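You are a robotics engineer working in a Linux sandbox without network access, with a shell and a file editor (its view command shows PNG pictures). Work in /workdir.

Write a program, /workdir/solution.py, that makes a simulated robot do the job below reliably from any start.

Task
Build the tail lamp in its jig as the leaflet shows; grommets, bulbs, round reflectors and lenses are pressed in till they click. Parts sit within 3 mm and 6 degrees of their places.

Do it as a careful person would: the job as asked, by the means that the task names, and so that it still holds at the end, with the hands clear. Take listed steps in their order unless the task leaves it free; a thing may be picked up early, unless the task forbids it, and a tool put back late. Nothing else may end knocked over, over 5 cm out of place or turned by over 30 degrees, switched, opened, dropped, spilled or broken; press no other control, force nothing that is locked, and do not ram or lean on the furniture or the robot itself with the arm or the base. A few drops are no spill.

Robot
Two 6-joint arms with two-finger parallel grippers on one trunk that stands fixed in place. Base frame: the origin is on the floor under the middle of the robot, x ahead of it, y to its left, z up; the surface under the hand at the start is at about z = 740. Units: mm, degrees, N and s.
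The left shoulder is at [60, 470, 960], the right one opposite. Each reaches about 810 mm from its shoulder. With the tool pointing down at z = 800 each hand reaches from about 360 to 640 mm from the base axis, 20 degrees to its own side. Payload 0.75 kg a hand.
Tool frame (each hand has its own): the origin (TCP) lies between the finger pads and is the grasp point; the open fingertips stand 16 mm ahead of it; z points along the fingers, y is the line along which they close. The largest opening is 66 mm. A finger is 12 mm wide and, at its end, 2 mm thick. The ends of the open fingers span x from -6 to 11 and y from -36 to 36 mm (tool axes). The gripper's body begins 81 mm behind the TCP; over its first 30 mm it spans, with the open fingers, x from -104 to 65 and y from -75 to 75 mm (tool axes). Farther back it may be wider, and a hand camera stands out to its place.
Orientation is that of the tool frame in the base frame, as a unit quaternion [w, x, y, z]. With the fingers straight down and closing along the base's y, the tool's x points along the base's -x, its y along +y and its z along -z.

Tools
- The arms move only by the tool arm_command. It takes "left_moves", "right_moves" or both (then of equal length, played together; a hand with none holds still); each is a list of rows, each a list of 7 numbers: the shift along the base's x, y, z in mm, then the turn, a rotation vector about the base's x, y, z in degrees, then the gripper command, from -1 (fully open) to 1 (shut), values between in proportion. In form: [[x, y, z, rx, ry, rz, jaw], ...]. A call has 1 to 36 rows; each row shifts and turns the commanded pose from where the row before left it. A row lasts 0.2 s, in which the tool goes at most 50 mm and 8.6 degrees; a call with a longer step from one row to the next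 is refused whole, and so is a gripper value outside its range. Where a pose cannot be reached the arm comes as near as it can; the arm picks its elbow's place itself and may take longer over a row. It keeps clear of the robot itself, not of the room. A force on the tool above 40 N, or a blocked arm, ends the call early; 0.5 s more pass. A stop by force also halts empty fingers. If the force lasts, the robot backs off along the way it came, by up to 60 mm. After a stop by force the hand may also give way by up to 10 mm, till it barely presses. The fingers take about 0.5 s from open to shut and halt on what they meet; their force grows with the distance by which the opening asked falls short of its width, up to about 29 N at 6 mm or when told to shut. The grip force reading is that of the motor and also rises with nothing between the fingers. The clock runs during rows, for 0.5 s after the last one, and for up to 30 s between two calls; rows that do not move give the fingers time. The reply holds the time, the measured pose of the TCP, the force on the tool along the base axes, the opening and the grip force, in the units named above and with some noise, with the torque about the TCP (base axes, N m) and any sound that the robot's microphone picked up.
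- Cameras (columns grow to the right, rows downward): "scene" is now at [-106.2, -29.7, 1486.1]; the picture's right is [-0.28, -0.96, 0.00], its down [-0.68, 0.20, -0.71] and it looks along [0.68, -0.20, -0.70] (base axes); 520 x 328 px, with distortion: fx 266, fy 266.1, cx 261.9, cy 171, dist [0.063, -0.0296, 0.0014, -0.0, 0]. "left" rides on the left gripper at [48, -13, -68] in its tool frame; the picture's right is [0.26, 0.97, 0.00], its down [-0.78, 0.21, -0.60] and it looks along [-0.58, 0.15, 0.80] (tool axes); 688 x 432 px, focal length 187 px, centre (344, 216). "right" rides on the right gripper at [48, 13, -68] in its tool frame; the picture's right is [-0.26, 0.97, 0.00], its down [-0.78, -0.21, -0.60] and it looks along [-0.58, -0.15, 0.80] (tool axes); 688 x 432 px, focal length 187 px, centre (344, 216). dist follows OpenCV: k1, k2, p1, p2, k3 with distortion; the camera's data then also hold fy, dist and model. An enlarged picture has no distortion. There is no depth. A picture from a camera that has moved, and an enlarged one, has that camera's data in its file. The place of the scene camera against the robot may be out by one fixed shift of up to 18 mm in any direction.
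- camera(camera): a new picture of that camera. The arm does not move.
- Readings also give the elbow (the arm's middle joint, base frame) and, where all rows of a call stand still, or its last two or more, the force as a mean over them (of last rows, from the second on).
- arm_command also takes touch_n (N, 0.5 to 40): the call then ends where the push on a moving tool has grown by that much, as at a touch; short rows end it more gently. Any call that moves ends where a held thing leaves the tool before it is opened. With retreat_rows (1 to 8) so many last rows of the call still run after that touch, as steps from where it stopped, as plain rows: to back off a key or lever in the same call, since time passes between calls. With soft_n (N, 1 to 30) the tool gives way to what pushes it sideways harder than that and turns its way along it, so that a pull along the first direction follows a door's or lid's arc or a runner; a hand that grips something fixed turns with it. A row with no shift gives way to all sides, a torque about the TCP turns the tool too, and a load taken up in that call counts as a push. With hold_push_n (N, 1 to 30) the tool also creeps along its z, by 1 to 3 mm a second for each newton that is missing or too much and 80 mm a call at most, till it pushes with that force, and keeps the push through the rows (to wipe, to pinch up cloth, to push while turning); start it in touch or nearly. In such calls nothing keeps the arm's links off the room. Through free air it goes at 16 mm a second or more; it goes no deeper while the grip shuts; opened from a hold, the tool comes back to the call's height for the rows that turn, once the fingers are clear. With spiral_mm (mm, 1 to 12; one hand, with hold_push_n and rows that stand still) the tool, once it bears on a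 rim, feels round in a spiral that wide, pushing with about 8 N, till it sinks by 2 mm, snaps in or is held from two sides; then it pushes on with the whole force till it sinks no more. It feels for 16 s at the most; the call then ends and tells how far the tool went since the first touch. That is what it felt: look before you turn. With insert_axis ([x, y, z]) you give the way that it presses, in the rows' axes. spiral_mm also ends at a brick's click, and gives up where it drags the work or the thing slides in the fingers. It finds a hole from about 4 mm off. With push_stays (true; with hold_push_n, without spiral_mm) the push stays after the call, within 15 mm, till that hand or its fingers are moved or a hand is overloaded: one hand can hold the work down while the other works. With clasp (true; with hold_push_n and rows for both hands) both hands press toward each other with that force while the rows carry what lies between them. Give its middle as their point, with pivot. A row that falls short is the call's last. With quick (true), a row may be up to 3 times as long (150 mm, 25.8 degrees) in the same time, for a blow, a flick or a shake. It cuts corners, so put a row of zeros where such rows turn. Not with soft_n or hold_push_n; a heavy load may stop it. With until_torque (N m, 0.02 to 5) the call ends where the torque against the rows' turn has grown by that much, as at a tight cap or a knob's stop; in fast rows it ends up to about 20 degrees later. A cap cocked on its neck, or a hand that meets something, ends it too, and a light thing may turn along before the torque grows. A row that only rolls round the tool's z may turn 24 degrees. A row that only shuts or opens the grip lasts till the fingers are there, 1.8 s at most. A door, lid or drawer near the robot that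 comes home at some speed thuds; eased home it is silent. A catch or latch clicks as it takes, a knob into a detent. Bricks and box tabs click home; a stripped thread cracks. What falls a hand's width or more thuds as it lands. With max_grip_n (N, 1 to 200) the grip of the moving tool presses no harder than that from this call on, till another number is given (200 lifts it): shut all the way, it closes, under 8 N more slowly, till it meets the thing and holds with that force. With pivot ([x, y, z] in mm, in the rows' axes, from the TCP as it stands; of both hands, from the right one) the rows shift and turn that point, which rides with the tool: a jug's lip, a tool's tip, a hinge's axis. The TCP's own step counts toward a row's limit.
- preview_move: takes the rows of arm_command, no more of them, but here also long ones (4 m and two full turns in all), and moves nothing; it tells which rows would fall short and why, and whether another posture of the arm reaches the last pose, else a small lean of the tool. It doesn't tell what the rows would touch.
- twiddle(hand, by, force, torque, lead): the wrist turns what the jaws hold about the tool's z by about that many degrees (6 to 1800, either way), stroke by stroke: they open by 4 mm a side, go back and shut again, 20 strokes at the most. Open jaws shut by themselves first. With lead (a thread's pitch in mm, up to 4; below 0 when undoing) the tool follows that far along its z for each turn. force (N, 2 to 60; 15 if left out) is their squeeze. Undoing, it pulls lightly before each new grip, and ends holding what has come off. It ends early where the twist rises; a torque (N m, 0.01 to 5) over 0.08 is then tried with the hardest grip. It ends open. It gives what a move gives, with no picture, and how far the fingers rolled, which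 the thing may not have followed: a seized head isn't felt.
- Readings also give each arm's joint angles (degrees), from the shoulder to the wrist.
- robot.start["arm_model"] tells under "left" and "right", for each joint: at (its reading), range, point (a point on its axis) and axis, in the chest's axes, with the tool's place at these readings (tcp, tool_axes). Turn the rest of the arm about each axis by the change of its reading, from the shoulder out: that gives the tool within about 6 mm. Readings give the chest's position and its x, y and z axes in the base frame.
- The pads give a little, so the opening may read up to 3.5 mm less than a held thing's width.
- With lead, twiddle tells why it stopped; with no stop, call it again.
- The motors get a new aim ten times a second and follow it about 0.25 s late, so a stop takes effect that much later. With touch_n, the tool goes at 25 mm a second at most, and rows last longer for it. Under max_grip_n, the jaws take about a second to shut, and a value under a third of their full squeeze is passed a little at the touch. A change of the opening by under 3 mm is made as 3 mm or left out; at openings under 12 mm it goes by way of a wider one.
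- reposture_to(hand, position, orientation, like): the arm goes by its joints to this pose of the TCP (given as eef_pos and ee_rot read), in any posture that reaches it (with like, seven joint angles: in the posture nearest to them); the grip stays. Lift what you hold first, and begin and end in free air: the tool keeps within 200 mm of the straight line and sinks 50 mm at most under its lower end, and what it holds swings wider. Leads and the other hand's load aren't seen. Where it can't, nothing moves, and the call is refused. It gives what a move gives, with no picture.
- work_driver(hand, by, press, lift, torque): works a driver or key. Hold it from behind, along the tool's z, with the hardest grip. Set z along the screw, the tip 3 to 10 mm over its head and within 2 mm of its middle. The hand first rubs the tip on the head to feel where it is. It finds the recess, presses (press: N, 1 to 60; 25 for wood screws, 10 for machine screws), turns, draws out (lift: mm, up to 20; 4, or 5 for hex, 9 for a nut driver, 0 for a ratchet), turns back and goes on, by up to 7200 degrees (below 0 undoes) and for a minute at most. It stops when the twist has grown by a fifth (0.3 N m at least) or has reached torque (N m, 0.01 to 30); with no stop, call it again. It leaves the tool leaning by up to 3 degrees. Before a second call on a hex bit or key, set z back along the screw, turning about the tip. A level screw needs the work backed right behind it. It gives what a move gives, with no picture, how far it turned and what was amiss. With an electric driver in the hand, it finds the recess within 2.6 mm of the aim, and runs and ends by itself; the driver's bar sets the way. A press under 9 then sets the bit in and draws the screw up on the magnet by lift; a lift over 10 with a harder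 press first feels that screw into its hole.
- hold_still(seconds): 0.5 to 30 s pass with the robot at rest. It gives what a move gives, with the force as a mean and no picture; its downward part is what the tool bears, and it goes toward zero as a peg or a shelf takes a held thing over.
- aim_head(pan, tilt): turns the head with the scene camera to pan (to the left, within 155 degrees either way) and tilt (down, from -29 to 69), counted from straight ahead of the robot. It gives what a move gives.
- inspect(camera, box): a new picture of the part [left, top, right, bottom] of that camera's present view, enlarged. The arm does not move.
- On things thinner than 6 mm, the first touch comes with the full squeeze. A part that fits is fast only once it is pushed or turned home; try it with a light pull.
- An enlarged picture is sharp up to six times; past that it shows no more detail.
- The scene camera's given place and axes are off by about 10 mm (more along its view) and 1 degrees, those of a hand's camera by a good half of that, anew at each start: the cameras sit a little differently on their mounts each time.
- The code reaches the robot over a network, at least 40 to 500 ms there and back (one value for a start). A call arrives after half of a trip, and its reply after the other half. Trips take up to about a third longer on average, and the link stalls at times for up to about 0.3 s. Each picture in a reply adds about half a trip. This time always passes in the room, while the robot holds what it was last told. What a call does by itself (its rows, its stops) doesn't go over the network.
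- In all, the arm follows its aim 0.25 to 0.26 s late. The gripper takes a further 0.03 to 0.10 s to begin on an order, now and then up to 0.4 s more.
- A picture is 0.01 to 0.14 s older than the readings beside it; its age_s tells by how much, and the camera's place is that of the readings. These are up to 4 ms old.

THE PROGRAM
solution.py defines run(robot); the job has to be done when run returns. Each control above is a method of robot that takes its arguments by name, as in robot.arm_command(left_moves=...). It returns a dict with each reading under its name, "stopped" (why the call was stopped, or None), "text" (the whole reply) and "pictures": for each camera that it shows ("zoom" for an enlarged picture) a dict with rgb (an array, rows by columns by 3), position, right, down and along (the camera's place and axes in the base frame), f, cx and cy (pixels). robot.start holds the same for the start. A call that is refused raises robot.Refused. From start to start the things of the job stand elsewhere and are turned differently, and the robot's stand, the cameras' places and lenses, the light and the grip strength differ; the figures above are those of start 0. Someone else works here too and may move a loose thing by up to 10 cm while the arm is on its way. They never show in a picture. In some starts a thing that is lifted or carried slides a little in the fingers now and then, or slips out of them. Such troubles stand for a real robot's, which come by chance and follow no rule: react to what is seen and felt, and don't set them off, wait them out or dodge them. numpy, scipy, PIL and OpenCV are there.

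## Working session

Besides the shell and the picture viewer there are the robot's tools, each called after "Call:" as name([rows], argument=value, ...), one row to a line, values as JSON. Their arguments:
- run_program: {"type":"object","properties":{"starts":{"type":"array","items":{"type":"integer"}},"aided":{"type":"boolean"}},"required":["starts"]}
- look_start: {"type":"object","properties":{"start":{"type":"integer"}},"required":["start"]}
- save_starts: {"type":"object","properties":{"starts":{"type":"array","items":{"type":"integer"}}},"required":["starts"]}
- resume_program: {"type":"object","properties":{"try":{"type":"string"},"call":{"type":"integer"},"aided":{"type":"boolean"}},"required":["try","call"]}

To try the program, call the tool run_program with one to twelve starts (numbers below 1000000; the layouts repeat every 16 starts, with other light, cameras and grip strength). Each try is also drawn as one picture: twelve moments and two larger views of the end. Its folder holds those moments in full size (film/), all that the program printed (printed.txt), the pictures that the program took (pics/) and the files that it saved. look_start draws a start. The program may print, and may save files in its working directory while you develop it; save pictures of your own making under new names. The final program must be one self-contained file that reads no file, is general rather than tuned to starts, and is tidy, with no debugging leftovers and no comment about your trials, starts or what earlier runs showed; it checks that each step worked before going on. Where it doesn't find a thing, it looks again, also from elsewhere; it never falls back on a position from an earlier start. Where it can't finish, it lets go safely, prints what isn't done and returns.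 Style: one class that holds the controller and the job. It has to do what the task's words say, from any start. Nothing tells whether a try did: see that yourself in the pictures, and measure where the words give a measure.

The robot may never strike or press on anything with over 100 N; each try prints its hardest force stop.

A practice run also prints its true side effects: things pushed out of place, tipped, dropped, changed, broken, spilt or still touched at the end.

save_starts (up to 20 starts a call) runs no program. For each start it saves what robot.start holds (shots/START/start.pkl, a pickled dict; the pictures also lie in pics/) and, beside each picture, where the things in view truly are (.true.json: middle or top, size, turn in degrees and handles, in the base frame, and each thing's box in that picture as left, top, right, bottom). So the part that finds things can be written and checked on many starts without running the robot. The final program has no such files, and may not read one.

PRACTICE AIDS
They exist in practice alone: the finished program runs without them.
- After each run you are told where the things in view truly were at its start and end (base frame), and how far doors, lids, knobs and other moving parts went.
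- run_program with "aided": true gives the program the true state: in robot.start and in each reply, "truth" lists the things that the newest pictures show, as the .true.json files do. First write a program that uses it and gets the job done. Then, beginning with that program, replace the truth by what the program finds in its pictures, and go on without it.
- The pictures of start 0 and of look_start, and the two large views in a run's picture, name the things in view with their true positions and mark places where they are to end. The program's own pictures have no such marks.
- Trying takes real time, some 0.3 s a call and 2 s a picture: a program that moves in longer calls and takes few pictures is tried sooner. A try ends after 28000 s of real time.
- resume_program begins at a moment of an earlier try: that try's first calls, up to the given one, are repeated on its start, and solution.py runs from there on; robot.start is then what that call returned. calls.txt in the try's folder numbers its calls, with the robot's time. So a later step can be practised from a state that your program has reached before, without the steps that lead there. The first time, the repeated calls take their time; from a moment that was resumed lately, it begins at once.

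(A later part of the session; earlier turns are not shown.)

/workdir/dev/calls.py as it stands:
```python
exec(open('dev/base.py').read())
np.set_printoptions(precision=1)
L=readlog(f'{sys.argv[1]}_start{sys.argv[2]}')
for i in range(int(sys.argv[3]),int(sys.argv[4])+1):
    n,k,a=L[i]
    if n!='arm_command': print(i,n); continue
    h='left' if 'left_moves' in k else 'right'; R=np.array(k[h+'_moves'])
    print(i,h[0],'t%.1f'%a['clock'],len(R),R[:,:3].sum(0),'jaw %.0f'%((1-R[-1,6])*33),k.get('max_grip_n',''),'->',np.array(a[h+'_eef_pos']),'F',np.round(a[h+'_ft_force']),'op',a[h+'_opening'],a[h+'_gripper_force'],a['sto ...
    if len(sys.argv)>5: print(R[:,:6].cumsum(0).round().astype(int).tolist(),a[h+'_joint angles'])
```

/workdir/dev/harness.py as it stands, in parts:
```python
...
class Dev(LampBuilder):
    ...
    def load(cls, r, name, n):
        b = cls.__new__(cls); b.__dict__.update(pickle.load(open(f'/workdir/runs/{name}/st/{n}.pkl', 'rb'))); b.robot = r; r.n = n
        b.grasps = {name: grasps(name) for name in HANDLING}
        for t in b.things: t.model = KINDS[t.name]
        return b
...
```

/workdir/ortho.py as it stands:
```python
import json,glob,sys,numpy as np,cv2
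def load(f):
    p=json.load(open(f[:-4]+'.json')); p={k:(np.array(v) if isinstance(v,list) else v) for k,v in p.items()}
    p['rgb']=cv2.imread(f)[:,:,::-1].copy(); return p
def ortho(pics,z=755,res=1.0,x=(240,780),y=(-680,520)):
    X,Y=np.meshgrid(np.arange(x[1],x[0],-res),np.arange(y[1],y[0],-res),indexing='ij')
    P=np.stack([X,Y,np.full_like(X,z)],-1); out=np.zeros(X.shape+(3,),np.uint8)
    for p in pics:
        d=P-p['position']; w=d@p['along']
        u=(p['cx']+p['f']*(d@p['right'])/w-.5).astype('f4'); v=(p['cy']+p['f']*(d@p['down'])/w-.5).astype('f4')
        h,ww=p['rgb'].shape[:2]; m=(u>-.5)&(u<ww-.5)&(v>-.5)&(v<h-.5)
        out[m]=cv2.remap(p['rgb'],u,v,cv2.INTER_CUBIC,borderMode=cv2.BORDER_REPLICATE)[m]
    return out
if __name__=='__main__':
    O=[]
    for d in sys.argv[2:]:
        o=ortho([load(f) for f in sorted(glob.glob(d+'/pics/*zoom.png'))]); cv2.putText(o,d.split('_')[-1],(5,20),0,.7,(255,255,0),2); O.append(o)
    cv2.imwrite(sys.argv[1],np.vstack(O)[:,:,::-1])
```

```bash
cd /workdir && sed -n 261,500p src/g_job.py; cat dev/harness.py dev/full.py dev/x7.py mk.sh s.sh v.sh
```

```text
    def offset(self, part, seat):
        """The shift of a part from its seat, and the least turn that would bring it there."""
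        S, W = self.world(seat), self.world(part)
        D = inv(S) @ W
        angle = norm(rotvec(likenesses(part.model) @ D), axis=1).min() if part.model.symmetry else lean(D)
        return W[:3, 3] - S[:3, 3], angle

    def insert(self, arm, seat):
        """Feels the held part into its seat, trying round it where it meets the rim, and pushes it down."""
        part, how, (_, like) = arm.held, HANDLING[seat.name], self.release_pose(arm, [self.world(seat)])

        def over(height, aside=(0, 0, 0)):
            twist = turn(z=aside[2] * 140 / part.model.radius * bool(part.model.symmetry))
            return shift(*aside[:2], height) @ self.world(seat) @ twist @ like @ inv(part.T)

        def height():
            return self.offset(part, seat)[0][2]

        self.travel(arm, over(how.entry + 22))
        self.respin(self.sight(arm, seat), part)
        like = self.release_pose(arm, [self.world(seat)])[1]
        if norm(rotvec(inv(over(0)) @ self.tool(arm))) > 25:
            self.travel(arm, over(how.entry + 22))
        for attempt, aside in enumerate(SEEK):
            if attempt % 2 == 0:
                self.settle(arm, over(how.entry + 6), 2, 2, part.T[:3, 3])
                self.sight(arm, seat)
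            self.settle(arm, over(how.entry + 3, aside), 1, 4, part.T[:3, 3])
            self.glide(arm, over(how.entry - 3, aside), 2.5)
            for force in (4, 7):
                self.push(arm, over(height() - 1, aside), -force * UP)
            if height() > how.entry - 2.2 and not self.clicked:
                self.ease(arm)
                continue
            aside = *self.offset(part, seat)[0][:2] / 2, aside[2]
            for force in range(10, 1 + (how.push if lean(self.tool(arm)) > 152 else min(how.push, 10)), 4):
                if self.clicked or not self.push(arm, over(height(), aside), -force * UP):
                    break
            if self.clicked:
                return
            self.ease(arm)
            self.sight(arm, seat)
            if height() < how.entry - 2.2 and self.is_started(part, seat):
                return
        raise Setback(f'the {part.name} does not go in')

    def press(self, part):
        """Presses on a part's top with the fingertips, harder and harder till it clicks or is down."""
        how, top = HANDLING[part.name], apply(self.world(part), part.model.height * UP)
        stances = [(turn(z=azimuth) @ turn(y=180 - tilt), np.array([4 + np.clip(tilt / 2, -5, 5), 0, 16]))
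                   for azimuth in range(0, 360, 10) for tilt in range(-10, 46, 5)]
        tools = np.array([pose(top + 6 * UP) @ heading @ pose(-tip) for heading, tip in stances])
        costs = self.pose_costs(self.relief(part), tools, how.tips, 9) + ((180 - lean(tools)) / 15) ** 2
        costs += [norm(rotvec(inv(self.tool(arm)) @ tools), axis=1) / 60 + 4 * arm.parked for arm in self.arms.values()]
        hand, best = np.unravel_index(costs.argmin(), costs.shape)
        arm, (heading, tip) = self.arms[HANDS[hand]], stances[best]

        def over(z):
            return shift(*top[:2], z) @ heading @ pose(-tip)

        if np.isinf(costs.min()):
            raise Setback(f'no hand can press on the {part.name}')
        self.travel(arm, over(top[2] + 15), how.tips)
        self.grip(arm, how.tips)
        self.observe(self.look(arm, top, 60), self.housing)
        top = apply(self.world(part), part.model.height * UP)
        self.settle(arm, over(top[2] + 5), 1.2, 4, tip)
        self.push(arm, over(top[2]), -4 * UP)
        for force in (10, 16, 22, 26, 30, 34) if how.clicks else (8, 12, 14):
            if self.clicked or not self.push(arm, over(apply(self.tool(arm), tip)[2]), -force * UP):
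                break
        self.ease(arm)
        self.lift(arm, 25)
        return arm

    def is_started(self, part, seat):
        """Whether a part stands in its seat straight enough to be pressed home."""
        shifted, turned = self.offset(part, seat)
        return shifted[2] < HANDLING[part.name].entry and norm(shifted[:2]) < 3.2 and turned < 330 / part.model.radius

    def is_home(self, part, seat):
        shifted, turned = self.offset(part, seat)
        return norm(shifted) < 2.5 and turned < min(6, 250 / part.model.radius)

    def fit(self, arm, seat):
        """Puts the held part into its seat, presses it till it clicks and looks whether it is home."""
        part, how, self.clicked = arm.held, HANDLING[seat.name], False
        self.insert(arm, seat)
        self.let_go(arm, seat.parent, 30)
        try:
            for presses in range(3):
                view = self.look(arm, self.middle(part), part.model.radius + 30)
                self.observe(view, seat.parent, 0.3, [3, 3, 2, 1, 1, 2] * (seat.parent is self.housing))
                self.assume(part, seat.T, [0.5, 0.5, 3, 1.5, 1.5, 1], seat.parent)
                seen = self.observe(view, part, 0.3, [3, 3, 4, 10, 10, 3])
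                if self.clicked if how.clicks else seen and self.is_home(part, seat):
                    return self.record(part, seat)
                if presses == 2 or not (seen and how.tips and self.is_started(part, seat)):
                    raise Setback(f'the {part.name} is not home')
                arm = self.press(part)
        finally:
            if not part.seat:
                self.attach(part, None)

    def record(self, part, seat):
        """Notes a part as fitted; should the housing have left its place meanwhile, that is to be done again."""
        part.seat, seat.part, nest = seat, part, self.seats[0]
        self.attach(part, seat.parent)
        if HANDLING[part.name].clicks:
            self.assume(part, seat.T, np.full(6, 0.3), seat.parent)
        if norm(self.offset(self.housing, nest)[0]) > 4:
            self.housing.seat = nest.part = None
            self.attach(self.housing, None)

    # ------------------------------------------------------------ the job

    def handle(self, plan, seats):
        """Looks closely at a part, takes it, and fits it or puts it down elsewhere."""
        part, centre = plan.part, self.middle(plan.part)
        if np.isfinite(plan.cost):
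            self.examine(plan.arm, part, bearing((self.world(part) @ plan.grasp)[:, 1]) - 90)
        else:
            hand = 'left' if centre[1] > 0 else 'right'
            self.examine(self.arms[hand], part, bearing(centre - SHOULDER[hand]))
        under = next((seat for seat in seats if norm(self.offset(part, seat)[0]) < 7), None)
        if under and not HANDLING[part.name].clicks and self.is_home(part, under):
            return self.record(part, under)
        plan = self.plan(part, seats)
        if np.isinf(plan.cost):
            raise Setback(f'there is no way to take the {part.name}')
        self.take(plan)
        if under and HANDLING[part.name].clicks and self.is_latched(plan.arm, under):
            self.let_go(plan.arm, self.housing)
            return self.record(part, under)
        self.lift(plan.arm)
        if part.name.endswith('bulb'):
            self.respin(self.sight(plan.arm), part)
        if plan.stop is None:
            self.fit(plan.arm, plan.seat)
        else:
            self.put_down(plan.arm, [plan.stop])

    def open_seats(self):
        """The empty seats of the leaflet's first unfinished step."""
        empty = [seat for seat in self.seats if not seat.part]
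        return [seat for seat in empty if seat.name == empty[0].name]

    def advance(self):
        """Handles the part that is easiest to bring to one of the open seats."""
        seats = self.open_seats()
        if not self.loose(seats[0].name):
            self.seek(seats[0].name)
        plans = [self.plan(part, seats) for part in self.loose(seats[0].name)]
        self.handle(min(plans, key=lambda plan: plan.cost - 50 * self.on_lamp(plan.part)), seats)

    def clear_hands(self):
        """After a setback: sets down what a hand still holds and draws the hands up."""
        for arm in self.arms.values():
            part = arm.held
            if part and self.holds(arm):
                with suppress(Setback):
                    self.lift(arm)
                    rests = part.model.rests
                    tilts = {*HANDLING[part.name].stops, rests[abs(rests - lean(arm.origin)).argmin()]}
                    self.put_down(arm, self.resting_places(self.relief(part), part, tilts) or [arm.origin])
            with suppress(Setback):
                if arm.held:
                    self.let_go(arm)
                    part.found = False
                elif not arm.parked:
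                    self.lift(arm)

    def persist(self, step, done, tries):
        """Repeats a step till it is done, with a fresh look after every setback; tells whether it got done."""
        look = False
        for _ in range(tries):
            if done():
                break
            try:
                if look:
                    self.survey()
                look = False
                step()
            except Setback as trouble:
                print(f'Trying again: {trouble}.')
                self.clear_hands()
                look = True
        return done()

    def prepare(self):
        """Finds the things and learns the arms' errors."""
        if not self.jig.found:
            self.survey()
        if not self.jig.found:
            raise Setback('the jig is not to be seen')
        for arm in self.arms.values():
            if not arm.calibrated:
                self.calibrate(arm)
                arm.calibrated = True
        self.map_bench()

    def place_jig(self):
        """Brings the jig within easy reach of both arms, after moving what lies in its way."""
        plan = self.plan_slide()
        if not plan:
            self.jig_placed = True
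        elif plan.in_way:
            cv2.fillConvexPoly(self.lane, cv2.convexHull((plan.track - GRID).reshape(-1, 2)[:, ::-1].astype('i4')), 1)
            self.lane = cv2.dilate(self.lane, disc(15))
            self.handle(self.plan(plan.in_way[0], []), [])
        else:
            self.slide_jig(plan)

    def build(self):
        """Goes through the leaflet's steps in their order."""
        if self.persist(self.prepare, lambda: all(arm.calibrated for arm in self.arms.values()), 4):
            self.persist(self.place_jig, lambda: self.jig_placed, 6)
            self.lane[:] = 0
            for count in range(len(self.seats)):
                if not self.persist(self.advance, lambda: sum(bool(seat.part) for seat in self.seats) > count, 12):
                    break
        for arm in self.arms.values():
            with suppress(Setback):
                if not arm.parked:
                    self.park(arm)
        undone = [seat.name for seat in self.seats if not seat.part]
        print('Not fitted: ' + ', '.join(undone) if undone else 'The tail lamp is built.')


def run(robot):
    LampBuilder(robot).build()


# ======================= dev harness
import pickle, time, sys, traceback, os, glob
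np.set_printoptions(precision=1, suppress=True, linewidth=200)
NAMES = {'lamp jig': 'jig', 'lamp housing': 'housing', 'reflector bowl': 'bowl', 'steel collar': 'collar', 'round reflector': 'reflector', 'rubber grommet': 'grommet'}
LOG = open('dbg.txt', 'w')
def say(*a): print(*a, file=LOG, flush=True)
TMAX, SMAX = 2200, 5
class Quit(Exception): pass
class Recorder:
    def __init__(s, robot): s.r = robot; s.start = robot.start; s.n = 0; s.truth = robot.start.get('truth'); s.f = open('log.pkl', 'wb'); s.put('start', {}, robot.start); s.clock = robot.start.get('clock', 0)
    def put(s, name, k, a):
        a = dict(a); a['pictures'] = {k: dict(p, rgb=None) for k, p in (a.get('pictures') or {}).items()}; pickle.dump((name, k, a), s.f); s.f.flush()
    def __getattr__(s, name):
        def call(**k):
            a = getattr(s.r, name)(**k); s.n += 1; s.put(name, k, a); s.truth = a.get('truth') or s.truth; s.clock = a.get('clock', s.clock)
            if a.get('stopped') or a.get('heard') not in (None, 'snap'): say('!!', s.n, a.get('stopped'), a.get('heard'))
            return a
        return call
def overlay(view, items, name, crop=True):
    img = (255 * (view.rgb / 255) ** .75).astype('u1')
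    for (shape, T, blk), col in zip(items, [(255, 0, 0), (0, 255, 0), (0, 255, 255)]):
        P, _, _ = outline(view, shape, T, blk, step=4); uv = (project(view, apply(T, P)) + .5).astype(int); img[uv[:, 1], uv[:, 0]] = col
    os.makedirs('o', exist_ok=True); cv2.putText(img, name, (4, 14), 0, .5, (255, 255, 0), 1); cv2.imwrite('o/' + name.split()[0] + '.jpg', img[:, :, ::-1], [1, 93])
class Dev(LampBuilder):
    def sighting(self, view, frame, model=None):
        T, H = self.relative(view.camera, frame); fit = super().sighting(view, frame, model); n = getattr(frame, 'name', 'fingers')
        around = (lambda _: []) if model else self.surroundings(view, frame, T); model = model or frame.model
        if view.size[0] < 1000:
            say('  see', self.robot.n, n, 'sc %.2f' % fit.score, 'innov', gap(T, fit.T), 'sd', np.sqrt(np.diag(H @ self.covariance @ H.T)))
            overlay(view, [(model.shape, T, around(T)), (model.shape, fit.T, around(fit.T))], '%04d_%s%s %.2f' % (self.robot.n, n.replace(' ', ''), 'W' * os.path.exists('o/%04d_%s.jpg' % (self.robot.n, n.replace(' ', ''))), fit.score))
        return fit
    def surprise(self, r, H):
        s = super().surprise(r, H)
        if s > 15: say('  NIS%.0f' % s)
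        return s
    def recognise(self, view, thing, pixel):
        fit = super().recognise(view, thing, pixel)
        if view.camera is not self.head:
            T = self.relative(view.camera, thing)[0]; say('  rec', self.robot.n, thing.name, 'sc %.2f m %.2f' % (fit.score, fit.merit), 'lean %.0f' % lean(fit.world), 'moved', apply(fit.world, thing.model.centre) - self.middle(thing))
            overlay(view, [(thing.model.shape, T, []), (thing.model.shape, fit.T, [])], '%04d_R%s %.2f' % (self.robot.n, thing.name.replace(' ', ''), fit.score))
        return fit
    def take_stock(self, view):
        super().take_stock(view); eye = inv(self.world(self.head)); img = view.rgb.copy()
        B = [(x.model.shape, eye @ self.world(x)) for x in self.known()]
        for k, (m, T) in enumerate(B):
            P, _, _ = outline(view, m, T, B[:k] + B[k + 1:], step=1.5); uv = (project(view, apply(T, P)) + .5).astype(int); img[uv[:, 1], uv[:, 0]] = [(0, 255, 0), (0, 255, 255), (255, 0, 255), (255, 255, 0)][k % 4]
        os.makedirs('o', exist_ok=True); cv2.imwrite('o/%04d_survey.jpg' % self.robot.n, img[:, :, ::-1], [1, 93]); say('survey', self.robot.n, 'missing', [x.name for x in self.things if not x.found])
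    def advance(self):
        self.save()
        if self.robot.clock > TMAX or getattr(self, 'setbacks', 0) > SMAX: raise Quit()
        super().advance()
    def place_jig(self):
        self.save(); super().place_jig()
    def slide_jig(self, p):
        say('SLIDE', p.arm.hand, self.world(self.jig)[:2, 3], round(bearing(self.world(self.jig)[:, 0])), '->', p.goal[:2, 3], round(bearing(p.goal[:, 0]))); super().slide_jig(p); say('SLID', self.world(self.jig)[:2, 3], round(bearing(self.world(self.jig)[:, 0])))
    def respin(self, view, part):
        T = part.T; super().respin(view, part)
        if part.name.endswith('bulb') and view.camera is not self.head: say('  spin', self.robot.n, '%.0f' % ((gap(T, part.T)[5] + 90) % 180 - 90), 'margin %.1f' % (part.votes[0] - part.votes[5:56].max()), self.err(part).split(']')[-1])
    def is_latched(self, arm, seat):
        r = super().is_latched(arm, seat); say('TUG', self.robot.n, r); return r
    def plan(self, part, seats):
        p = self.last = super().plan(part, seats); return p
    def examine(self, arm, part, azimuth):
        say('EXAM', part.name, self.middle(part).round(), 'lean %.0f cost %.1f' % (lean(self.world(part)), self.last.cost), arm.hand); super().examine(arm, part, azimuth); say('  ', self.err(part))
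    def take(self, p):
        arm, part, grasp = p.arm, p.part, p.grasp; T = self.world(part) @ grasp
        say('TAKE', part.name, arm.hand, 'w%.0f cost %.1f gtilt %.0f slant %.0f' % (p.width, p.cost, np.degrees(np.arctan2(-grasp[2, 0], -grasp[2, 2])), 180 - lean(T)), 'seat', p.seat and p.seat.T[:2, 3], 'stop', None if p.stop is None else (p.stop[:3, 3].round(), round(lean(p.stop))))
        super().take(p)
    def grip(self, arm, opening, force=200):
        super().grip(arm, opening, force)
        if opening == 0: say('  grip', self.robot.n, self.opening(arm), self.reply[arm.hand + '_gripper_force'])
    def fit(self, arm, seat):
        self.cur = arm.held, seat; self.curseat = seat; t = self.robot.clock; self.tries = 0
        try: super().fit(arm, seat); say('DONE', seat.name, 'tries', self.tries, 'C' * self.clicked, 't=%.0f' % self.robot.clock, self.offset(seat.part, seat)[0], self.err(seat.part))
        finally: self.cur = None
    def press(self, part):
        d, a = self.offset(part, self.curseat); say('PRESS', self.robot.n, d, '%.1f' % a); self.cur = None; arm = super().press(part); say('  slant %.0f' % (180 - lean(self.tool(arm))), arm.hand); return arm
    def push(self, arm, T, force, rows=3):
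        cur = getattr(self, 'cur', None)
        r = super().push(arm, T, force, rows); d, a = self.offset(*cur) if cur else (self.pinch(arm), 0)
        say('  F%.0f' % norm(force), self.robot.n, d, '%.1f' % a, np.round(self.reply[arm.hand + '_ft_force']), self.opening(arm), 'C' * self.clicked); return r
    def glide(self, arm, T, speed=10, rest=1):
        cur = getattr(self, 'cur', None) if speed == 2.5 else None
        if cur: self.tries += 1; say('  hover', self.robot.n, self.offset(*cur)[0])
        r = super().glide(arm, T, speed, rest)
        if cur: d, a = self.offset(*cur); say('  F0', self.robot.n, d, '%.1f' % a, np.round(self.reply[arm.hand + '_ft_force']), self.opening(arm), 'C' * self.clicked)
        return r
    def settle(self, arm, T, *a, **k):
        n = self.robot.n; m = super().settle(arm, T, *a, **k); say('  set', self.robot.n, self.robot.n - n, m); return m
    def sight(self, arm, seat=None):
        T = arm.held.T; v = super().sight(arm, seat); say('  inhand', self.robot.n, gap(T @ shift(z=HANDLING[arm.held.name].low), arm.held.T @ shift(z=HANDLING[arm.held.name].low))); return v
    def clear_hands(self):
        say('SETBACK', self.robot.n, sys.exc_info()[1]); self.setbacks = getattr(self, 'setbacks', 0) + 1; super().clear_hands()
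    def err(self, thing):
        c = [t for t in self.robot.truth or [] if NAMES.get(t['name'], t['name']) == thing.name]
        if not c: return '?'
        t = min(c, key=lambda t: norm(self.middle(thing) - t['centre'])); W = self.world(thing)
        return 'e%s %stilt %.0f/%s' % (self.middle(thing) - t['centre'], 'yaw %.0f/%.0f ' % (bearing(W[:, 0]) % 180, t.get('yaw') % 180) if thing.model.symmetry else '', lean(W), t.get('tilt'))
    def save(self):
        d = dict(self.__dict__); d.pop('robot'); d.pop('grasps'); d.pop('last', 0); d['reply'] = {k: x for k, x in self.reply.items() if k != 'pictures'}
        os.makedirs('st', exist_ok=True); pickle.dump(d, open('st/%d.pkl' % self.robot.n, 'wb')); say('STATE', self.robot.n, 't=%.0f' % self.robot.clock)
    @classmethod
    def load(cls, r, name, n):
        b = cls.__new__(cls); b.__dict__.update(pickle.load(open(f'/workdir/runs/{name}/st/{n}.pkl', 'rb'))); b.robot = r; r.n = n
        b.grasps = {name: grasps(name) for name in HANDLING}
        for t in b.things: t.model = KINDS[t.name]
        return b
    def state(self, arm, tag=''):
        h = arm.hand; say(' ', tag, self.robot.n, 'pinch', self.pinch(arm), 'F', self.reply[h + '_ft_force'], 'open', self.opening(arm), self.reply[h + '_gripper_force'])
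    def snap(self, arm, point, radius=45):
        self.glance(point)
def run(robot):
    r = Recorder(robot)
    try: main(r)
    except Quit: say('END quit')
    except Exception: traceback.print_exc(file=sys.stdout); traceback.print_exc(file=LOG)
def main(r):
    b=Dev(r); b.build(); b.save(); b.snap(None,b.middle(b.housing)); import resource; u=resource.getrusage(0); say('END cpu %.0f rss %d'%(u.ru_utime,u.ru_maxrss/1e3))
def lenses(r):
    T=r.truth or []; h=[t for t in T if 'housing' in t['name']]
    say('NOTE',[(t['centre'],t['yaw']) for t in T if t['name']=='amber lens'],'housing yaw',[t['yaw'] for t in h])
class X(Dev):
    def advance(self):
        self.seats=[s for s in self.seats if s.name in WANT]
        try: super().advance()
        finally:
            if self.last.part.name=='amber lens': lenses(self.robot)
        if all(s.part for s in self.seats): raise Quit()
WANT=('housing','reflector','amber lens')
def main(r):
    global TMAX; TMAX=1100
    lenses(r); b=X(r)
    try: b.build()
    finally: b.save(); b.snap(None,b.middle(b.housing)); lenses(r)
#!/bin/bash
cd /workdir; if [ -n "$1" ]; then cat src/*.py dev/harness.py "$@" > solution.py; else cat src/*.py > solution.py; fi; python3 -m py_compile solution.py; wc -l solution.py
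#!/bin/bash
# s.sh RUN START [from to]: short log
cd /workdir; ./l.sh "$@" | sed -E 's/rec [0-9]+ [a-z ]+ sc ([0-9.]+) m ([0-9.-]+) /r\1\/\2 /g; s/the force on the tool passed its limit//; s/\(the readings are.*//; s/ F1[5-9]:7[0-9.]+//g; s/; the commanded pose.*one//; s/ stop None//; s/ survey [0-9]+ missing \[\]//' | grep -v '^@[0-9]*$'
#!/bin/bash
# verbose log without the wide duplicates
cd /workdir; ./s.sh $1 $2 $3 $4 v | sed -E 's/see ([0-9]+) ([a-z ]+) sc ([0-9.]+) (\[[^]]*\]) see \1 \2 sc ([0-9.]+) (\[[^]]*\])/<\1 \2 \3\4 W\5>/g'
```

```bash
cd /workdir && cat mont.py; ls runs/026_start35/o | grep -i bulb | head -60 | tr '\n' ' '; echo; ./v.sh 026 35 505 670 | cut -c1-900
```

```text
#!/usr/bin/env python3
# usage: mont.py out cols scale files...
import sys, numpy as np, cv2, os
out,cols,sc=sys.argv[1],int(sys.argv[2]),float(sys.argv[3])
fs=sys.argv[4:]
ims=[cv2.resize(cv2.imread(f),None,fx=sc,fy=sc,interpolation=cv2.INTER_AREA if sc<1 else cv2.INTER_CUBIC) for f in fs]
h=max(i.shape[0] for i in ims); w=max(i.shape[1] for i in ims)
rows=(len(ims)+cols-1)//cols
M=np.zeros((rows*h,cols*w,3),np.uint8)
for k,i in enumerate(ims):
    cv2.putText(i,os.path.basename(fs[k])[:-4][:22],(2,11),0,0.4,(0,255,255),1)
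    M[k//cols*h:k//cols*h+i.shape[0],k%cols*w:k%cols*w+i.shape[1]]=i
cv2.imwrite(out,M); print(M.shape)
0014_bulbtray.jpg 0019_bulbtray.jpg 0030_bulbtray.jpg 0034_bulbtray.jpg 0038_Ramberbulb.jpg 0040_Ramberbulb.jpg 0040_amberbulb.jpg 0040_amberbulbW.jpg 0040_bulbtray.jpg 0042_amberbulb.jpg 0042_amberbulbW.jpg 0048_amberbulb.jpg 0048_amberbulbW.jpg 0048_bulbtray.jpg 0050_amberbulb.jpg 0050_amberbulbW.jpg 0050_bulbtray.jpg 0126_bulbtray.jpg 0164_bulbtray.jpg 0166_bulbtray.jpg 0204_bulbtray.jpg 0206_bulbtray.jpg 0264_bulbtray.jpg 0266_bulbtray.jpg 0314_bulbtray.jpg 0346_bulbtray.jpg 0378_bulbtray.jpg 0402_bulbtray.jpg 0404_bulbtray.jpg 0436_bulbtray.jpg 0438_bulbtray.jpg 0477_bulbtray.jpg 0505_Rwhitebulb.jpg 0505_bulbtray.jpg 0507_whitebulb.jpg 0507_whitebulbW.jpg 0514_bulbtray.jpg 0514_whitebulb.jpg 0514_whitebulbW.jpg 0517_whitebulb.jpg 0517_whitebulbW.jpg 0519_whitebulb.jpg 0519_whitebulbW.jpg 0533_whitebulb.jpg 0533_whitebulbW.jpg 0549_whitebulb.jpg 0549_whitebulbW.jpg 0567_whitebulb.jpg 0567_whitebulbW.jpg 0585_whitebulb.jpg 0585_whitebulbW.jpg 0596_whitebulb.jpg 0596_whitebulbW.jpg 0613_Rwhitebulb.jpg 0613_bulbtray.jpg 0615_whitebulb.jpg 0615_whitebulbW.jpg 0621_bulbtray.jpg 0621_whitebulb.jpg 0621_whitebulbW.jpg 
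 see 505 bulb tray sc 0.60 [-0.8 -1.9 1.6 -0.6 0.3 0] r0.73/0.55 lean 0 moved [0 -1.6 -0.1] spin 505 0 margin 0.8 yaw 57/59 tilt 0/0 e[-7.4 -8.2 -0.5] yaw 57/59 tilt 0/0
TAKE white bulb right w20 cost -0.1 gtilt 15 slant 15 seat [-27 0] <507 white bulb 0.82[0 0.6 -0.5 0.1 0.2 -2.6] W0.81> spin 507 0 margin 1.4 yaw 57/59 tilt 0/0 set 509 2 [-1.1 -0.2 -0.8] set 511 2 [0.5 0.5 -0.5] grip 512 18.6 32.8 <514 white bulb 0.69[-0.1 -1.7 2 -1.8 0.2 -2.5] W0.67> see 514 bulb tray sc 0.68 [-1.1 -0.5 0.7 0.5 -0.1 0.1] inhand 514 [-0.1 -1.2 1.7 -1.7 0.2 0.2] spin 514 0 margin 1.6 yaw 58/59 tilt 2/0 <517 white bulb 0.67[0.3 1.4 0.4 3.2 -0.4 -3.5] W0.67> <517 housing 0.72[-1 0 -0.1 0.2 -0.1 0] W0.72> inhand 517 [0.1 0 0.3 2.3 -0.3 0] spin 517 -3 margin 1.5 yaw 83/112 tilt 3/2 set 518 1 [-1 -0.2 1.4] <519 white bulb 0.64[0.1 0.7 -0.2 2.2 -0.4 -1.4] W0.63> <519 housing 0.69[0 -0.2 0 0.1 -0.1 0] W0.69> inhand 519 [0 0 0.1 1.8 -0.2 0] set 520 1 [-0.6 -0.2 0.3]
hover 520 [-0.6 -0.2 14.3] F0[0 0.8 11.7]0.6[-6 -8 3]18.3 F4[0.5 0.5 11.3]0.4[-6 -7 5]18.3 F7[0.5 0.6 11.3]0.8[0 5 15]18.3 set 526 2 [0.5 0.4 0.7]
hover 526 [0.5 0.4 14.7] F0[0.3 0.5 11.7]0.2[-4 -8 5]18.3 F4[0.4 0.5 11.6]0.5[-3 -4 7]18.3 F7[0.7 0.3 11.6]0.8[-7 -7 8]18.3 set 532 2 [-0.3 0 -1] <533 white bulb 0.56[-0.4 -1.9 -0.3 -2 0.3 -4.9] W0.55> <533 housing 0.68[-0.3 0.1 0 0.1 -0.1 0.1] W0.68> inhand 533 [-0.1 -0.6 0.1 -2 0.4 0] set 535 2 [0 0.6 1.3]
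hover 535 [1 0.6 15.3] F0[-0.1 0.9 11.8]6.4[4 6 10]18.3 F4[0.8 -0.2 11.9]6.5[-6 -6 6]18.3 F7[1 0 11.9]6.4[3 6 10]18.3 set 543 4 [-0.2 0 -2]
hover 543 [-1.1 -0.9 12] F0[-1.5 -0.8 11.8]6.3[2 2 6]18.3 F4[0.1 -0.6 11.7]5.8[-5 -7 5]18.3 F7[0.6 -1.6 11.7]5.9[-4 -3 6]18.3 set 548 1 [1.1 -0.5 1.8] <549 white bulb 0.64[0.5 0.9 -0.1 0.9 -0.8 2.8] W0.65> <549 housing 0.70[-0.5 0.2 -0.1 0.1 0 0] W0.70> inhand 549 [0.1 0.3 -0.3 0.8 -0.6 0] set 553 4 [-0.2 -0.5 1.8]
hover 553 [-0.1 0.9 15.8] F0[-0.3 1.3 11.4]0.1[-1 -3 6]18.3 F4[-0.2 1.3 11.4]0.1[-5 -4 9]18.3 F7[-0.1 1.3 11.4]0.6[-6 -4 11]18.3 set 561 4 [-1.1 -0.6 -2.4]
hover 561 [-0.1 -1.9 11.6] F0[0.7 -0.9 11.7]6.3[-6 -8 2]18.3 F4[1.7 -0.6 11.4]6.3[1 3 7]18.3 F7[2.7 -1.2 11.4]6.3[-6 -5 8]18.3 set 566 1 [0.2 -0.7 -3] <567 white bulb 0.54[-0.2 -1.8 0.4 -3.7 0.4 0] W0.54> <567 housing 0.68[-0.2 0.2 0.3 0.3 0 -0.1] W0.69> inhand 567 [-0.1 -0.3 0.2 -3.4 0.2 0] set 571 4 [2.3 1.1 2.7]
hover 571 [0.4 1.4 16.7] F0[-1.1 1.5 11.6]6.1[-4 -6 3]18.3 F4[-0.9 1.6 11.6]6.1[5 7 8]18.3 F7[-0.9 1.5 11.5]6.0[3 5 13]18.3 set 579 4 [-0.2 -1 -1.8]
hover 579 [1.6 0.2 12.2] F0[1.4 0.6 11.5]0.2[4 5 7]18.3 F4[1.5 0.4 11.5]0.3[-1 0 8]18.3 F7[1.8 0.6 11.4]0.5[-7 -7 7]18.3 set 584 1 [-0.8 -0.4 -2.7] <585 white bulb 0.52[0 -0.2 0.3 -1 0.2 -0.9] W0.53> <585 housing 0.70[0.1 0.1 -0.1 0.1 -0.1 0] W0.69> inhand 585 [0 0 0 -0.8 0.1 0] set 589 4 [1.5 0.6 2]
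hover 589 [0.9 -1.7 16] F0[0 -2.1 11.8]6.2[-1 -2 4]18.3 F4[-0.1 -2.3 11.8]5.9[-6 -7 4]18.3 F7[0.1 -2.2 11.7]6.4[1 0 11]18.3
SETBACK 593 the white bulb does not go in <596 white bulb 0.62[0.2 2.2 0.3 3.5 0 -3.2] W0.63> see 596 jig sc 0.75 [-0.6 -0.5 0.5 0.4 0.5 -0.1] see 596 housing sc 0.51 [-1.3 0 -1.3 -0.3 -0.1 -0.2] inhand 596 [0.1 0.4 0 2.9 0 0] set 597 1 [-0.5 0 -1.9] F2[364.5 -228.3 779]0.0[-5 -4 8]18.3
@611 EXAM white bulb [364 -228 771] lean 0 cost 15.2 right see 613 bulb tray sc 0.80 [-0.9 0.6 0.9 0.4 -0.3 0.3] see 613 jig sc 0.56 [0.4 -0.4 1.1 0.1 0.3 0.2] r0.74/0.76 lean 1 moved [-1.1 1.7 -0.9] spin 613 21 margin 0.1 yaw 80/88 tilt 1/0 e[-5.1 -5 -0.1] yaw 80/88 tilt 1/0
TAKE white bulb right w20 cost -0.1 gtilt 7 slant 8 seat [-27 0] <615 white bulb 0.78[1 -0.3 -0.6 -1.4 -0.5 4.2] W0.78> spin 615 3 margin 0.5 yaw 83/88 tilt 0/0 set 616 1 [-1.2 1.4 -1.2] set 618 2 [-0.8 0.5 -0.9] grip 619 18.0 32.7 <621 white bulb 0.71[-0.6 1.1 2 -0.8 -0.1 -1.8] W0.73> see 621 bulb tray sc 0.73 [-1.2 -0.2 0.6 0 -0.3 0.1] see 621 jig sc 0.55 [0.3 0.1 1.4 -0.3 0.3 0.1] inhand 621 [-0.7 1.5 1.9 -0.4 0 0.3] spin 621 -3 margin 0.3 yaw 80/90 tilt 0/1 <623 white bulb 0.71[0 -0.2 0.4 0.3 0 1.3] W0.70> <623 housing 0.78[0.2 -0.1 0 -0.1 -0.1 0] W0.78> inhand 623 [0 -0.1 0.1 0.2 0 0] spin 623 3 margin 0.7 yaw 89/96 tilt 1/1 set 624 1 [-0.9 -0.6 0.9] <625 white bulb 0.57[-0.1 -0.4 0.1 -0.6 0.1 -3.3] W0.59> <625 housing 0.79[0.3 -0.2 0.1 0 0.1 0] W0.79> inhand 625 [0 -0.1 0 -0.5 0 0] set 629 4 [0.8 0.3 1.3]
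hover 629 [0.8 0.3 15.3] F0[-0.2 0.1 10]0.5[0 -1 4]18.0 F4[-0.3 -0.3 9.6]0.3[-3 -3 6]18.0 F7[-0.4 -0.3 9.6]0.2[-3 -5 8]18.0 set 634 1 [0 -0.8 0.6]
hover 634 [0 -0.8 14.6] F0[0.7 0.7 11.4]0.5[-2 -6 4]18.0 F4[-0.3 -0.2 9.4]0.3[-4 -6 5]18.0 F7[-0.4 0 9.2]0.4[2 2 13]18.0 set 640 2 [-0.4 -0.4 -1.9] <641 white bulb 0.67[0.1 -0.5 0.2 -1 -0.3 -3] W0.68> <641 housing 0.79[0.3 0.1 0.3 0 0 0] W0.79> inhand 641 [0 0 0.1 -0.9 -0.3 0] set 645 4 [-0.7 0.4 1]
hover 645 [0.3 0.4 15] F0[1.9 0.8 11.8]6.3[0 0 7]18.3 F4[1.7 0.7 11.8]6.2[-1 -3 2]18.3 F7[0.3 0.4 11.6]5.9[-2 -4 6]18.3 set 653 4 [0.5 1.6 1.4]
hover 653 [-0.4 0.8 15.4] F0[-0.5 0.4 10.1]6.0[0 1 7]18.3 F4[-1.5 -1.7 7]6.3[1 1 2]18.3 F7[-1.7 -1.3 2.2]6.6[2 1 5]18.3 F10[-1.5 -1 1.5]6.6[1 1 13]18.3 F14[-1.3 -0.9 0.7]6.9[0 -4 14]18.3C <662 housing 0.75[0.5 -0.4 0.1 -0.1 0.1 0.1] W0.75> <662 white bulb 0.50[0 -1.5 -1.3 -2 0.1 -0.6] W0.51> DONE white bulb tries 4 C t=1069 [0 0 0] e[0.1 -4.9 0.3] yaw 86/88 tilt 0/0
@662 EXAM white bulb [505 -400 759] lean 90 cost 15.0 right see 664 bulb tray sc 0.49 [-0.8 -0.8 0.8 0.3 0 0.5] r0.30/-0.32 lean 1 moved [-18 2.5 11.1] see 666 bulb tray sc 0.28 [0.1 0.5 0.9 0.2 0.3 0.2] r0.27/-0.07 lean 87 moved [4 4.1 0.1]
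SETBACK 666 the white bulb is not where it was seen
```

```bash
cd /workdir && D=runs/026_start35/o; python3 mont.py /tmp/m.png 3 0.8 $D/0507_whitebulb.jpg $D/0514_whitebulb.jpg $D/0517_whitebulb.jpg $D/0519_whitebulb.jpg $D/0621_whitebulb.jpg $D/0625_whitebulb.jpg; python3 dev/calls.py 026 35 511 519
```

```text
(692, 1650, 3)
511 r t858.4 2 [ 7.2  2.1 10.5] jaw 29  -> [ 450.5 -328.2  790.8] F [-2. -1. -2.] op 28.8 0.0  
512 r t859.9 3 [0. 0. 0.] jaw 0 200 -> [ 450.6 -328.3  791.4] F [-2. -2.  1.] op 18.6 32.8  
513 r t861.1 3 [ 0.7  0.3 33.4] jaw 0  -> [ 450.1 -328.   819.5] F [-0.  1. -4.] op 18.6 33.1  
514 inspect
515 r t870.1 36 [-46.1 274.4  38. ] jaw 0  -> [412.2 -56.6 862.3] F [-5. -6.  0.] op 18.3 33.0  
516 r t873.4 13 [-60.4  62.5 -18.3] jaw 0  -> [351.1   8.4 846. ] F [1. 1. 2.] op 18.3 32.8  
517 inspect
518 r t875.9 3 [  3.8   1.1 -12.9] jaw 0  -> [350.8   9.1 831.6] F [-6. -9.  0.] op 18.3 33.4  
519 inspect
```

View /tmp/m.png

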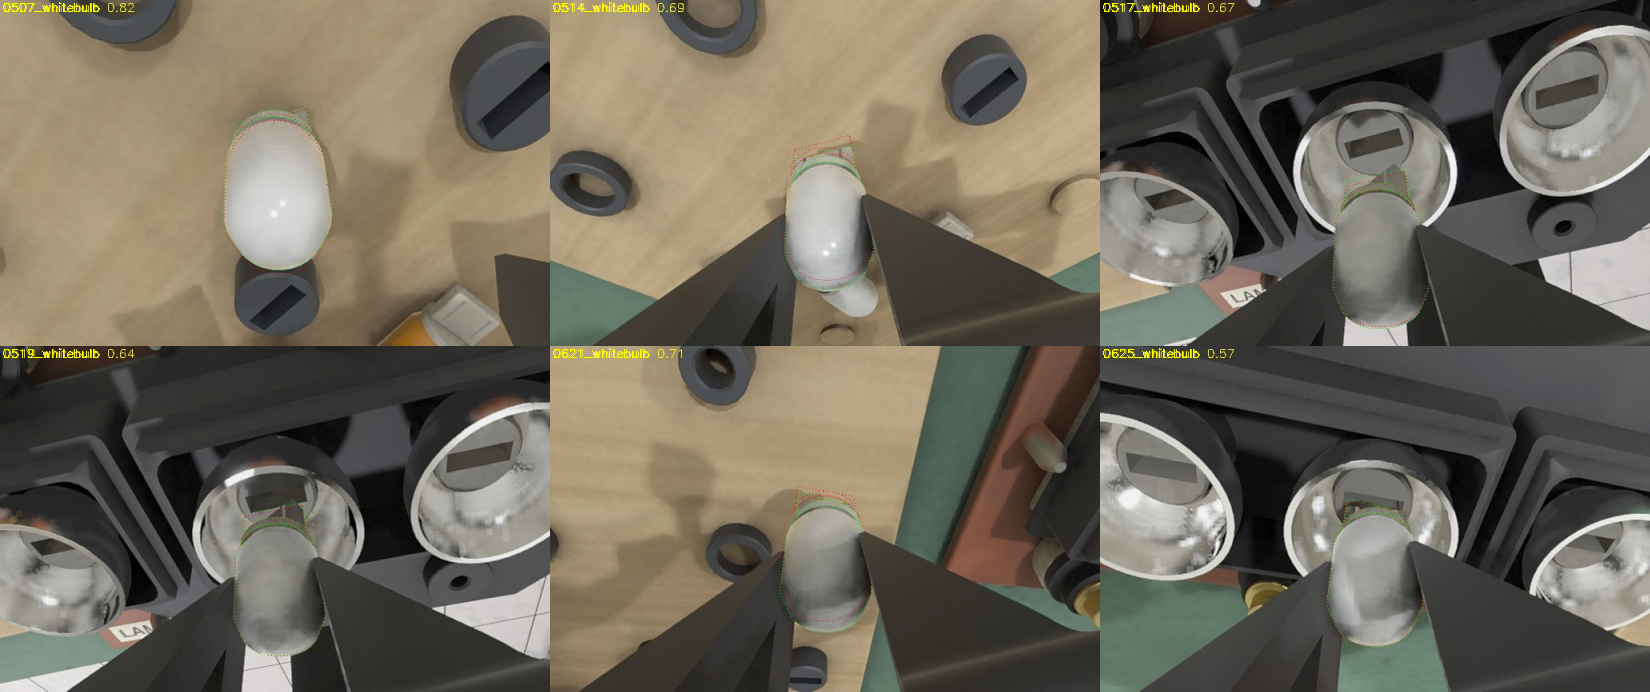

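```bash
cd /workdir && cat dev/base.py | head -70; cat > dev/t24.py <<'EOF'
import sys,glob,pickle,numpy as np
from scipy.spatial.transform import Rotation as Ro
def readlog(d):
    L=[];f=open(d+'/log.pkl','rb')
    try:
        while 1: L.append(pickle.load(f))
    except Exception: return L
for d in sorted(glob.glob('runs/02[0-9]_start*')):
    try: L=readlog(d)
    except Exception: continue
    cur=None;last=None;out=[]
    for n,(name,k,a) in enumerate(L):
        if 'left_opening' in a: last=a
        if name=='inspect' and k['camera']!='scene' and a.get('truth'):
            h=k['camera'];op=last[h+'_opening'];p=np.array(last[h+'_eef_pos'])
            B=[t for t in a['truth'] if t['name'].endswith('bulb') and np.linalg.norm(np.array(t['centre'])-p)<35]
            if B and 16<op<20:
                w,x,y,z=last[h+'_ee_rot'];R=Ro.from_quat([x,y,z,w]).as_matrix()
                az=(B[0]['yaw']-(np.degrees(np.arctan2(R[1,1],R[0,1]))-90))%180
                if cur is None: cur=[];out.append((n,h[0],cur))
                cur.append('%.0f(%.1f%s)'%(az,op,'' if B[0].get('tilt',0)<20 else 'L'))
            else: cur=None
    for n,h,c in out: print(d[5:],n,h,' '.join(c[:7]))
EOF
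python3 dev/t24.py
```

```text
import sys,glob,json,pickle,time,os
os.environ.setdefault('OMP_NUM_THREADS','1'); os.environ.setdefault('OPENBLAS_NUM_THREADS','1')
open('/tmp/_sol%d.py'%os.getpid(),'w').write(SRC:=''.join(open(f).read() for f in sorted(glob.glob('/workdir/src/*.py'))))
exec(compile(SRC,'/tmp/_sol%d.py'%os.getpid(),'exec'))
sys.path.insert(0,'/workdir')
from ortho import load
np.set_printoptions(precision=2,suppress=True,linewidth=170)
def campose(p):
    U,_,Vt=np.linalg.svd(np.c_[p['right'],p['down'],p['along']]); return pose(p['position'],U@Vt)
def oldsurvey(i):
    d=glob.glob(f'/workdir/runs/00[567]_start{i}')[0]
    return [load(f) for f in sorted(glob.glob(d+'/pics/*zoom.png'))],pickle.load(open(d+'/truth.pkl','rb'))
def draw(view,bodies,sc=1,img=None,step=3,gamma=.75):
    img=cv2.resize((255*(view.rgb/255)**gamma).astype('u1'),None,fx=sc,fy=sc,interpolation=cv2.INTER_CUBIC) if img is None else img
    cols=[(0,255,0),(0,255,255),(255,0,255),(255,255,0)]
    for k,(m,T) in enumerate(bodies):
        P,D,_=outline(view,m,T,bodies[:k]+bodies[k+1:],step=step/sc)
        uv=((project(view,apply(T,P))+.5)*sc).astype(int); img[uv[:,1],uv[:,0]]=cols[k%4]
    return img
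def sheet(I,cols,name='v/a.png',sc=1):
    I=[cv2.resize(i,None,fx=sc,fy=sc,interpolation=cv2.INTER_AREA) for i in I]
    h=max(i.shape[0] for i in I); w=max(i.shape[1] for i in I); M=np.zeros((-(-len(I)//cols)*h,cols*w,3),'u1')
    for k,i in enumerate(I): M[k//cols*h:k//cols*h+i.shape[0],k%cols*w:k%cols*w+i.shape[1]]=i
    cv2.imwrite(name,M[:,:,::-1])
def readlog(name):
    f=open(f'/workdir/runs/{name}/log.pkl','rb'); L=[]
    while True:
        try: L.append(pickle.load(f))
        except Exception: return L
def readpose(a,h):
    w,x,y,z=a[h+'_ee_rot']; return pose(a[h+'_eef_pos'],Rotation.from_quat([x,y,z,w]).as_matrix())
def picmap(run):
    L=readlog(run); pics=sorted(glob.glob(f'/workdir/runs/{run}/pics/*.png'),key=lambda f:int(os.path.basename(f).split('_')[0])); need=sum(len(a['pictures']) for n,k,a in L[1:]); pics=pics[len(pics)-need:]
    return {i:pics.pop(0) for i,(n,k,a) in enumerate(L) if i and a['pictures']}
def observations(runs,pick):
    for run in runs:
        P=picmap(run)
        for d in pickle.load(open(f'/workdir/v/obs_{run}.pkl','rb')):
            d=Record(**d)
            if pick(d):
                d.view=make_view(None,cv2.imread(P[d.n])[:,:,::-1].copy(),d.f,*(d.centre+.5)); d.fingers=[(finger_shape(d.opening),inv(d.cam))]; yield d
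def crop(d,T,model,r=110,img=None):
    u,v=project(d.view,apply(T,model.centre)).astype(int); I=cv2.copyMakeBorder(d.view.rgb if img is None else img,r,r,r,r,0); return I[v:v+2*r,u:u+2*r].copy()
def loadstate(run,n):
    b=LampBuilder.__new__(LampBuilder); b.__dict__.update(pickle.load(open(f'/workdir/runs/{run}/st/{n}.pkl','rb'))); b.grasps={k:grasps(k) for k in HANDLING}
    for t in b.things: t.model=KINDS[t.name]
    return b
def viewat(b,L,P,n):
    name,k,a=L[n]; p=list(a['pictures'].values())[0]; rgb=cv2.imread(P[n])[:,:,::-1].copy()
    b.reply=next(x[2] for x in L[n::-1] if 'left_opening' in x[2]); arm=b.arms[k['camera']]
    b.follow(arm,b.camera_pose(p)@inv(MOUNT[arm.hand])); return make_view(arm.camera,rgb,p['f'],p['cx'],p['cy'])
023_start2 654 r 113(18.2) 113(18.2) 112(18.2) 112(18.2) 112(18.2) 112(18.2) 111(18.2)
023_start2 755 r 125(18.5) 125(18.5) 125(18.5) 126(18.5) 118(18.5)
023_start2 819 r 3(18.5) 2(18.5)
023_start2 842 r 103(18.2) 102(18.2)
023_start2 871 r 80(18.2) 80(18.2)
023_start8 483 r 1(18.5) 1(18.5) 1(18.5) 1(18.5) 0(18.5) 0(18.5) 180(18.5)
023_start8 588 r 161(18.0) 162(18.0) 162(18.0) 163(18.0) 163(18.3) 163(18.3) 163(18.3)
023_start8 699 r 151(18.7) 151(18.7) 150(18.5) 151(18.5) 151(18.5) 150(18.5) 151(18.5)
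023_start8 804 r 163(18.3) 163(18.3) 164(18.3) 164(18.3) 164(18.3) 165(18.3) 164(18.3)
023_start8 925 r 43(18.3) 43(18.3) 49(19.4) 26(19.8)
024_start19 52 r 87(18.2L) 88(18.2L)
025_start35 66 r 88(18.3L) 90(18.0L)
026_start32 463 r 98(18.2) 98(18.2) 98(18.2)
026_start32 490 r 98(18.2) 99(18.2) 99(18.2) 100(18.2) 99(18.2) 100(18.2) 99(18.2)
026_start32 589 r 112(18.5) 112(18.5) 112(18.5)
026_start32 618 r 167(18.2) 167(18.2) 167(18.2)
026_start32 644 r 162(18.2) 163(18.2) 162(18.2)
026_start33 470 r 160(18.0) 160(18.4) 160(18.4)
026_start33 499 r 57(18.4) 57(18.4) 58(18.4) 57(18.4) 65(18.4)
026_start33 558 r 160(18.4) 160(18.0) 159(18.0)
026_start33 584 r 70(18.4) 74(18.4) 73(18.4)
026_start35 48 r 89(18.3L) 88(18.0L)
026_start35 514 r 89(18.6) 114(18.3) 115(18.3) 114(18.3) 115(18.3) 114(18.3) 114(18.3)
026_start35 621 r 68(18.0) 68(18.0) 68(18.0) 69(18.0)
026_start37 487 r 78(18.3) 78(18.3) 78(18.3)
026_start37 533 r 93(18.3L) 95(18.3L)
026_start37 554 r 91(18.5L) 74(18.3) 75(18.3) 72(18.3) 75(18.3) 71(18.5L) 84(18.3L)
026_start37 662 r 82(18.3) 79(18.3) 79(18.3)
026_start37 699 r 93(18.5L) 148(18.5) 148(18.5) 149(18.5)
026_start42 462 r 87(18.4) 87(18.4) 87(18.4)
026_start42 491 r 20(18.1) 20(18.1) 20(18.1)
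026_start42 516 r 136(18.1) 138(18.1) 138(18.1)
026_start42 551 r 89(18.1L) 88(18.1L)
026_start42 569 r 89(18.4L) 29(18.4) 29(18.4)
026_start43 477 r 147(18.5) 148(18.5) 148(18.5)
026_start43 502 r 139(18.2) 139(18.2) 139(18.2) 140(18.2)
026_start43 532 r 132(18.2) 134(18.2) 133(18.2)
026_start43 560 r 113(18.2) 112(18.0) 113(18.0) 111(18.0) 110(18.2) 110(18.2) 110(18.2)
026_start43 662 r 59(18.5) 58(18.5) 58(18.5)
026_start47 542 r 72(18.1) 73(18.1) 73(18.1)
026_start47 569 r 89(18.1L) 89(18.1L)
026_start47 588 r 88(18.1L) 101(18.1) 101(18.1) 101(18.1)
026_start47 629 r 98(18.1) 100(18.1) 100(18.1) 99(18.1)
026_start47 674 r 89(18.1L) 15(18.1)
026_start47 694 r 18(18.4) 20(18.4) 20(18.4)
```

```bash
cd /workdir; cat dev/pairs.py; python3 dev/pairs.py 2>&1 | tail -40
```

```text
import sys,re,pickle,numpy as np
NAMES={'reflector bowl':'bowl','steel collar':'collar'}
for d in sys.argv[1:]:
    f=open(f'runs/{d}/log.pkl','rb'); L=[]
    try:
        while 1: L.append(pickle.load(f))
    except EOFError: pass
    T0=L[0][2]['truth']; out=[]; last=None
    for l in open(f'runs/{d}/dbg.txt'):
        m=re.match(r'EXAM (bowl|\w+ bulb|amber lens) \[(.*?)\]',l)
        if m:
            c=[t for t in T0 if NAMES.get(t['name'],t['name'])==m[1]]; p=np.array(m[2].split(),float); D=[np.linalg.norm(p-t['centre']) for t in c]
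            last=(m[1][0]+m[1][-4]+(str(int(np.argmin(D))) if D and min(D)<25 else '?'))
        m=re.match(r'TAKE (bowl|\w+ bulb|amber lens).*seat \[ *(-?\d+)?.*stop (\S)',l)
        if m: out.append(last+('>%s'%m[2] if m[3]=='N' else '~'))
        if re.match(r'SETBACK.*(bulb|lens) (does not go|is not home)',l): out[-1]+='X'
    print(d,*out)
```

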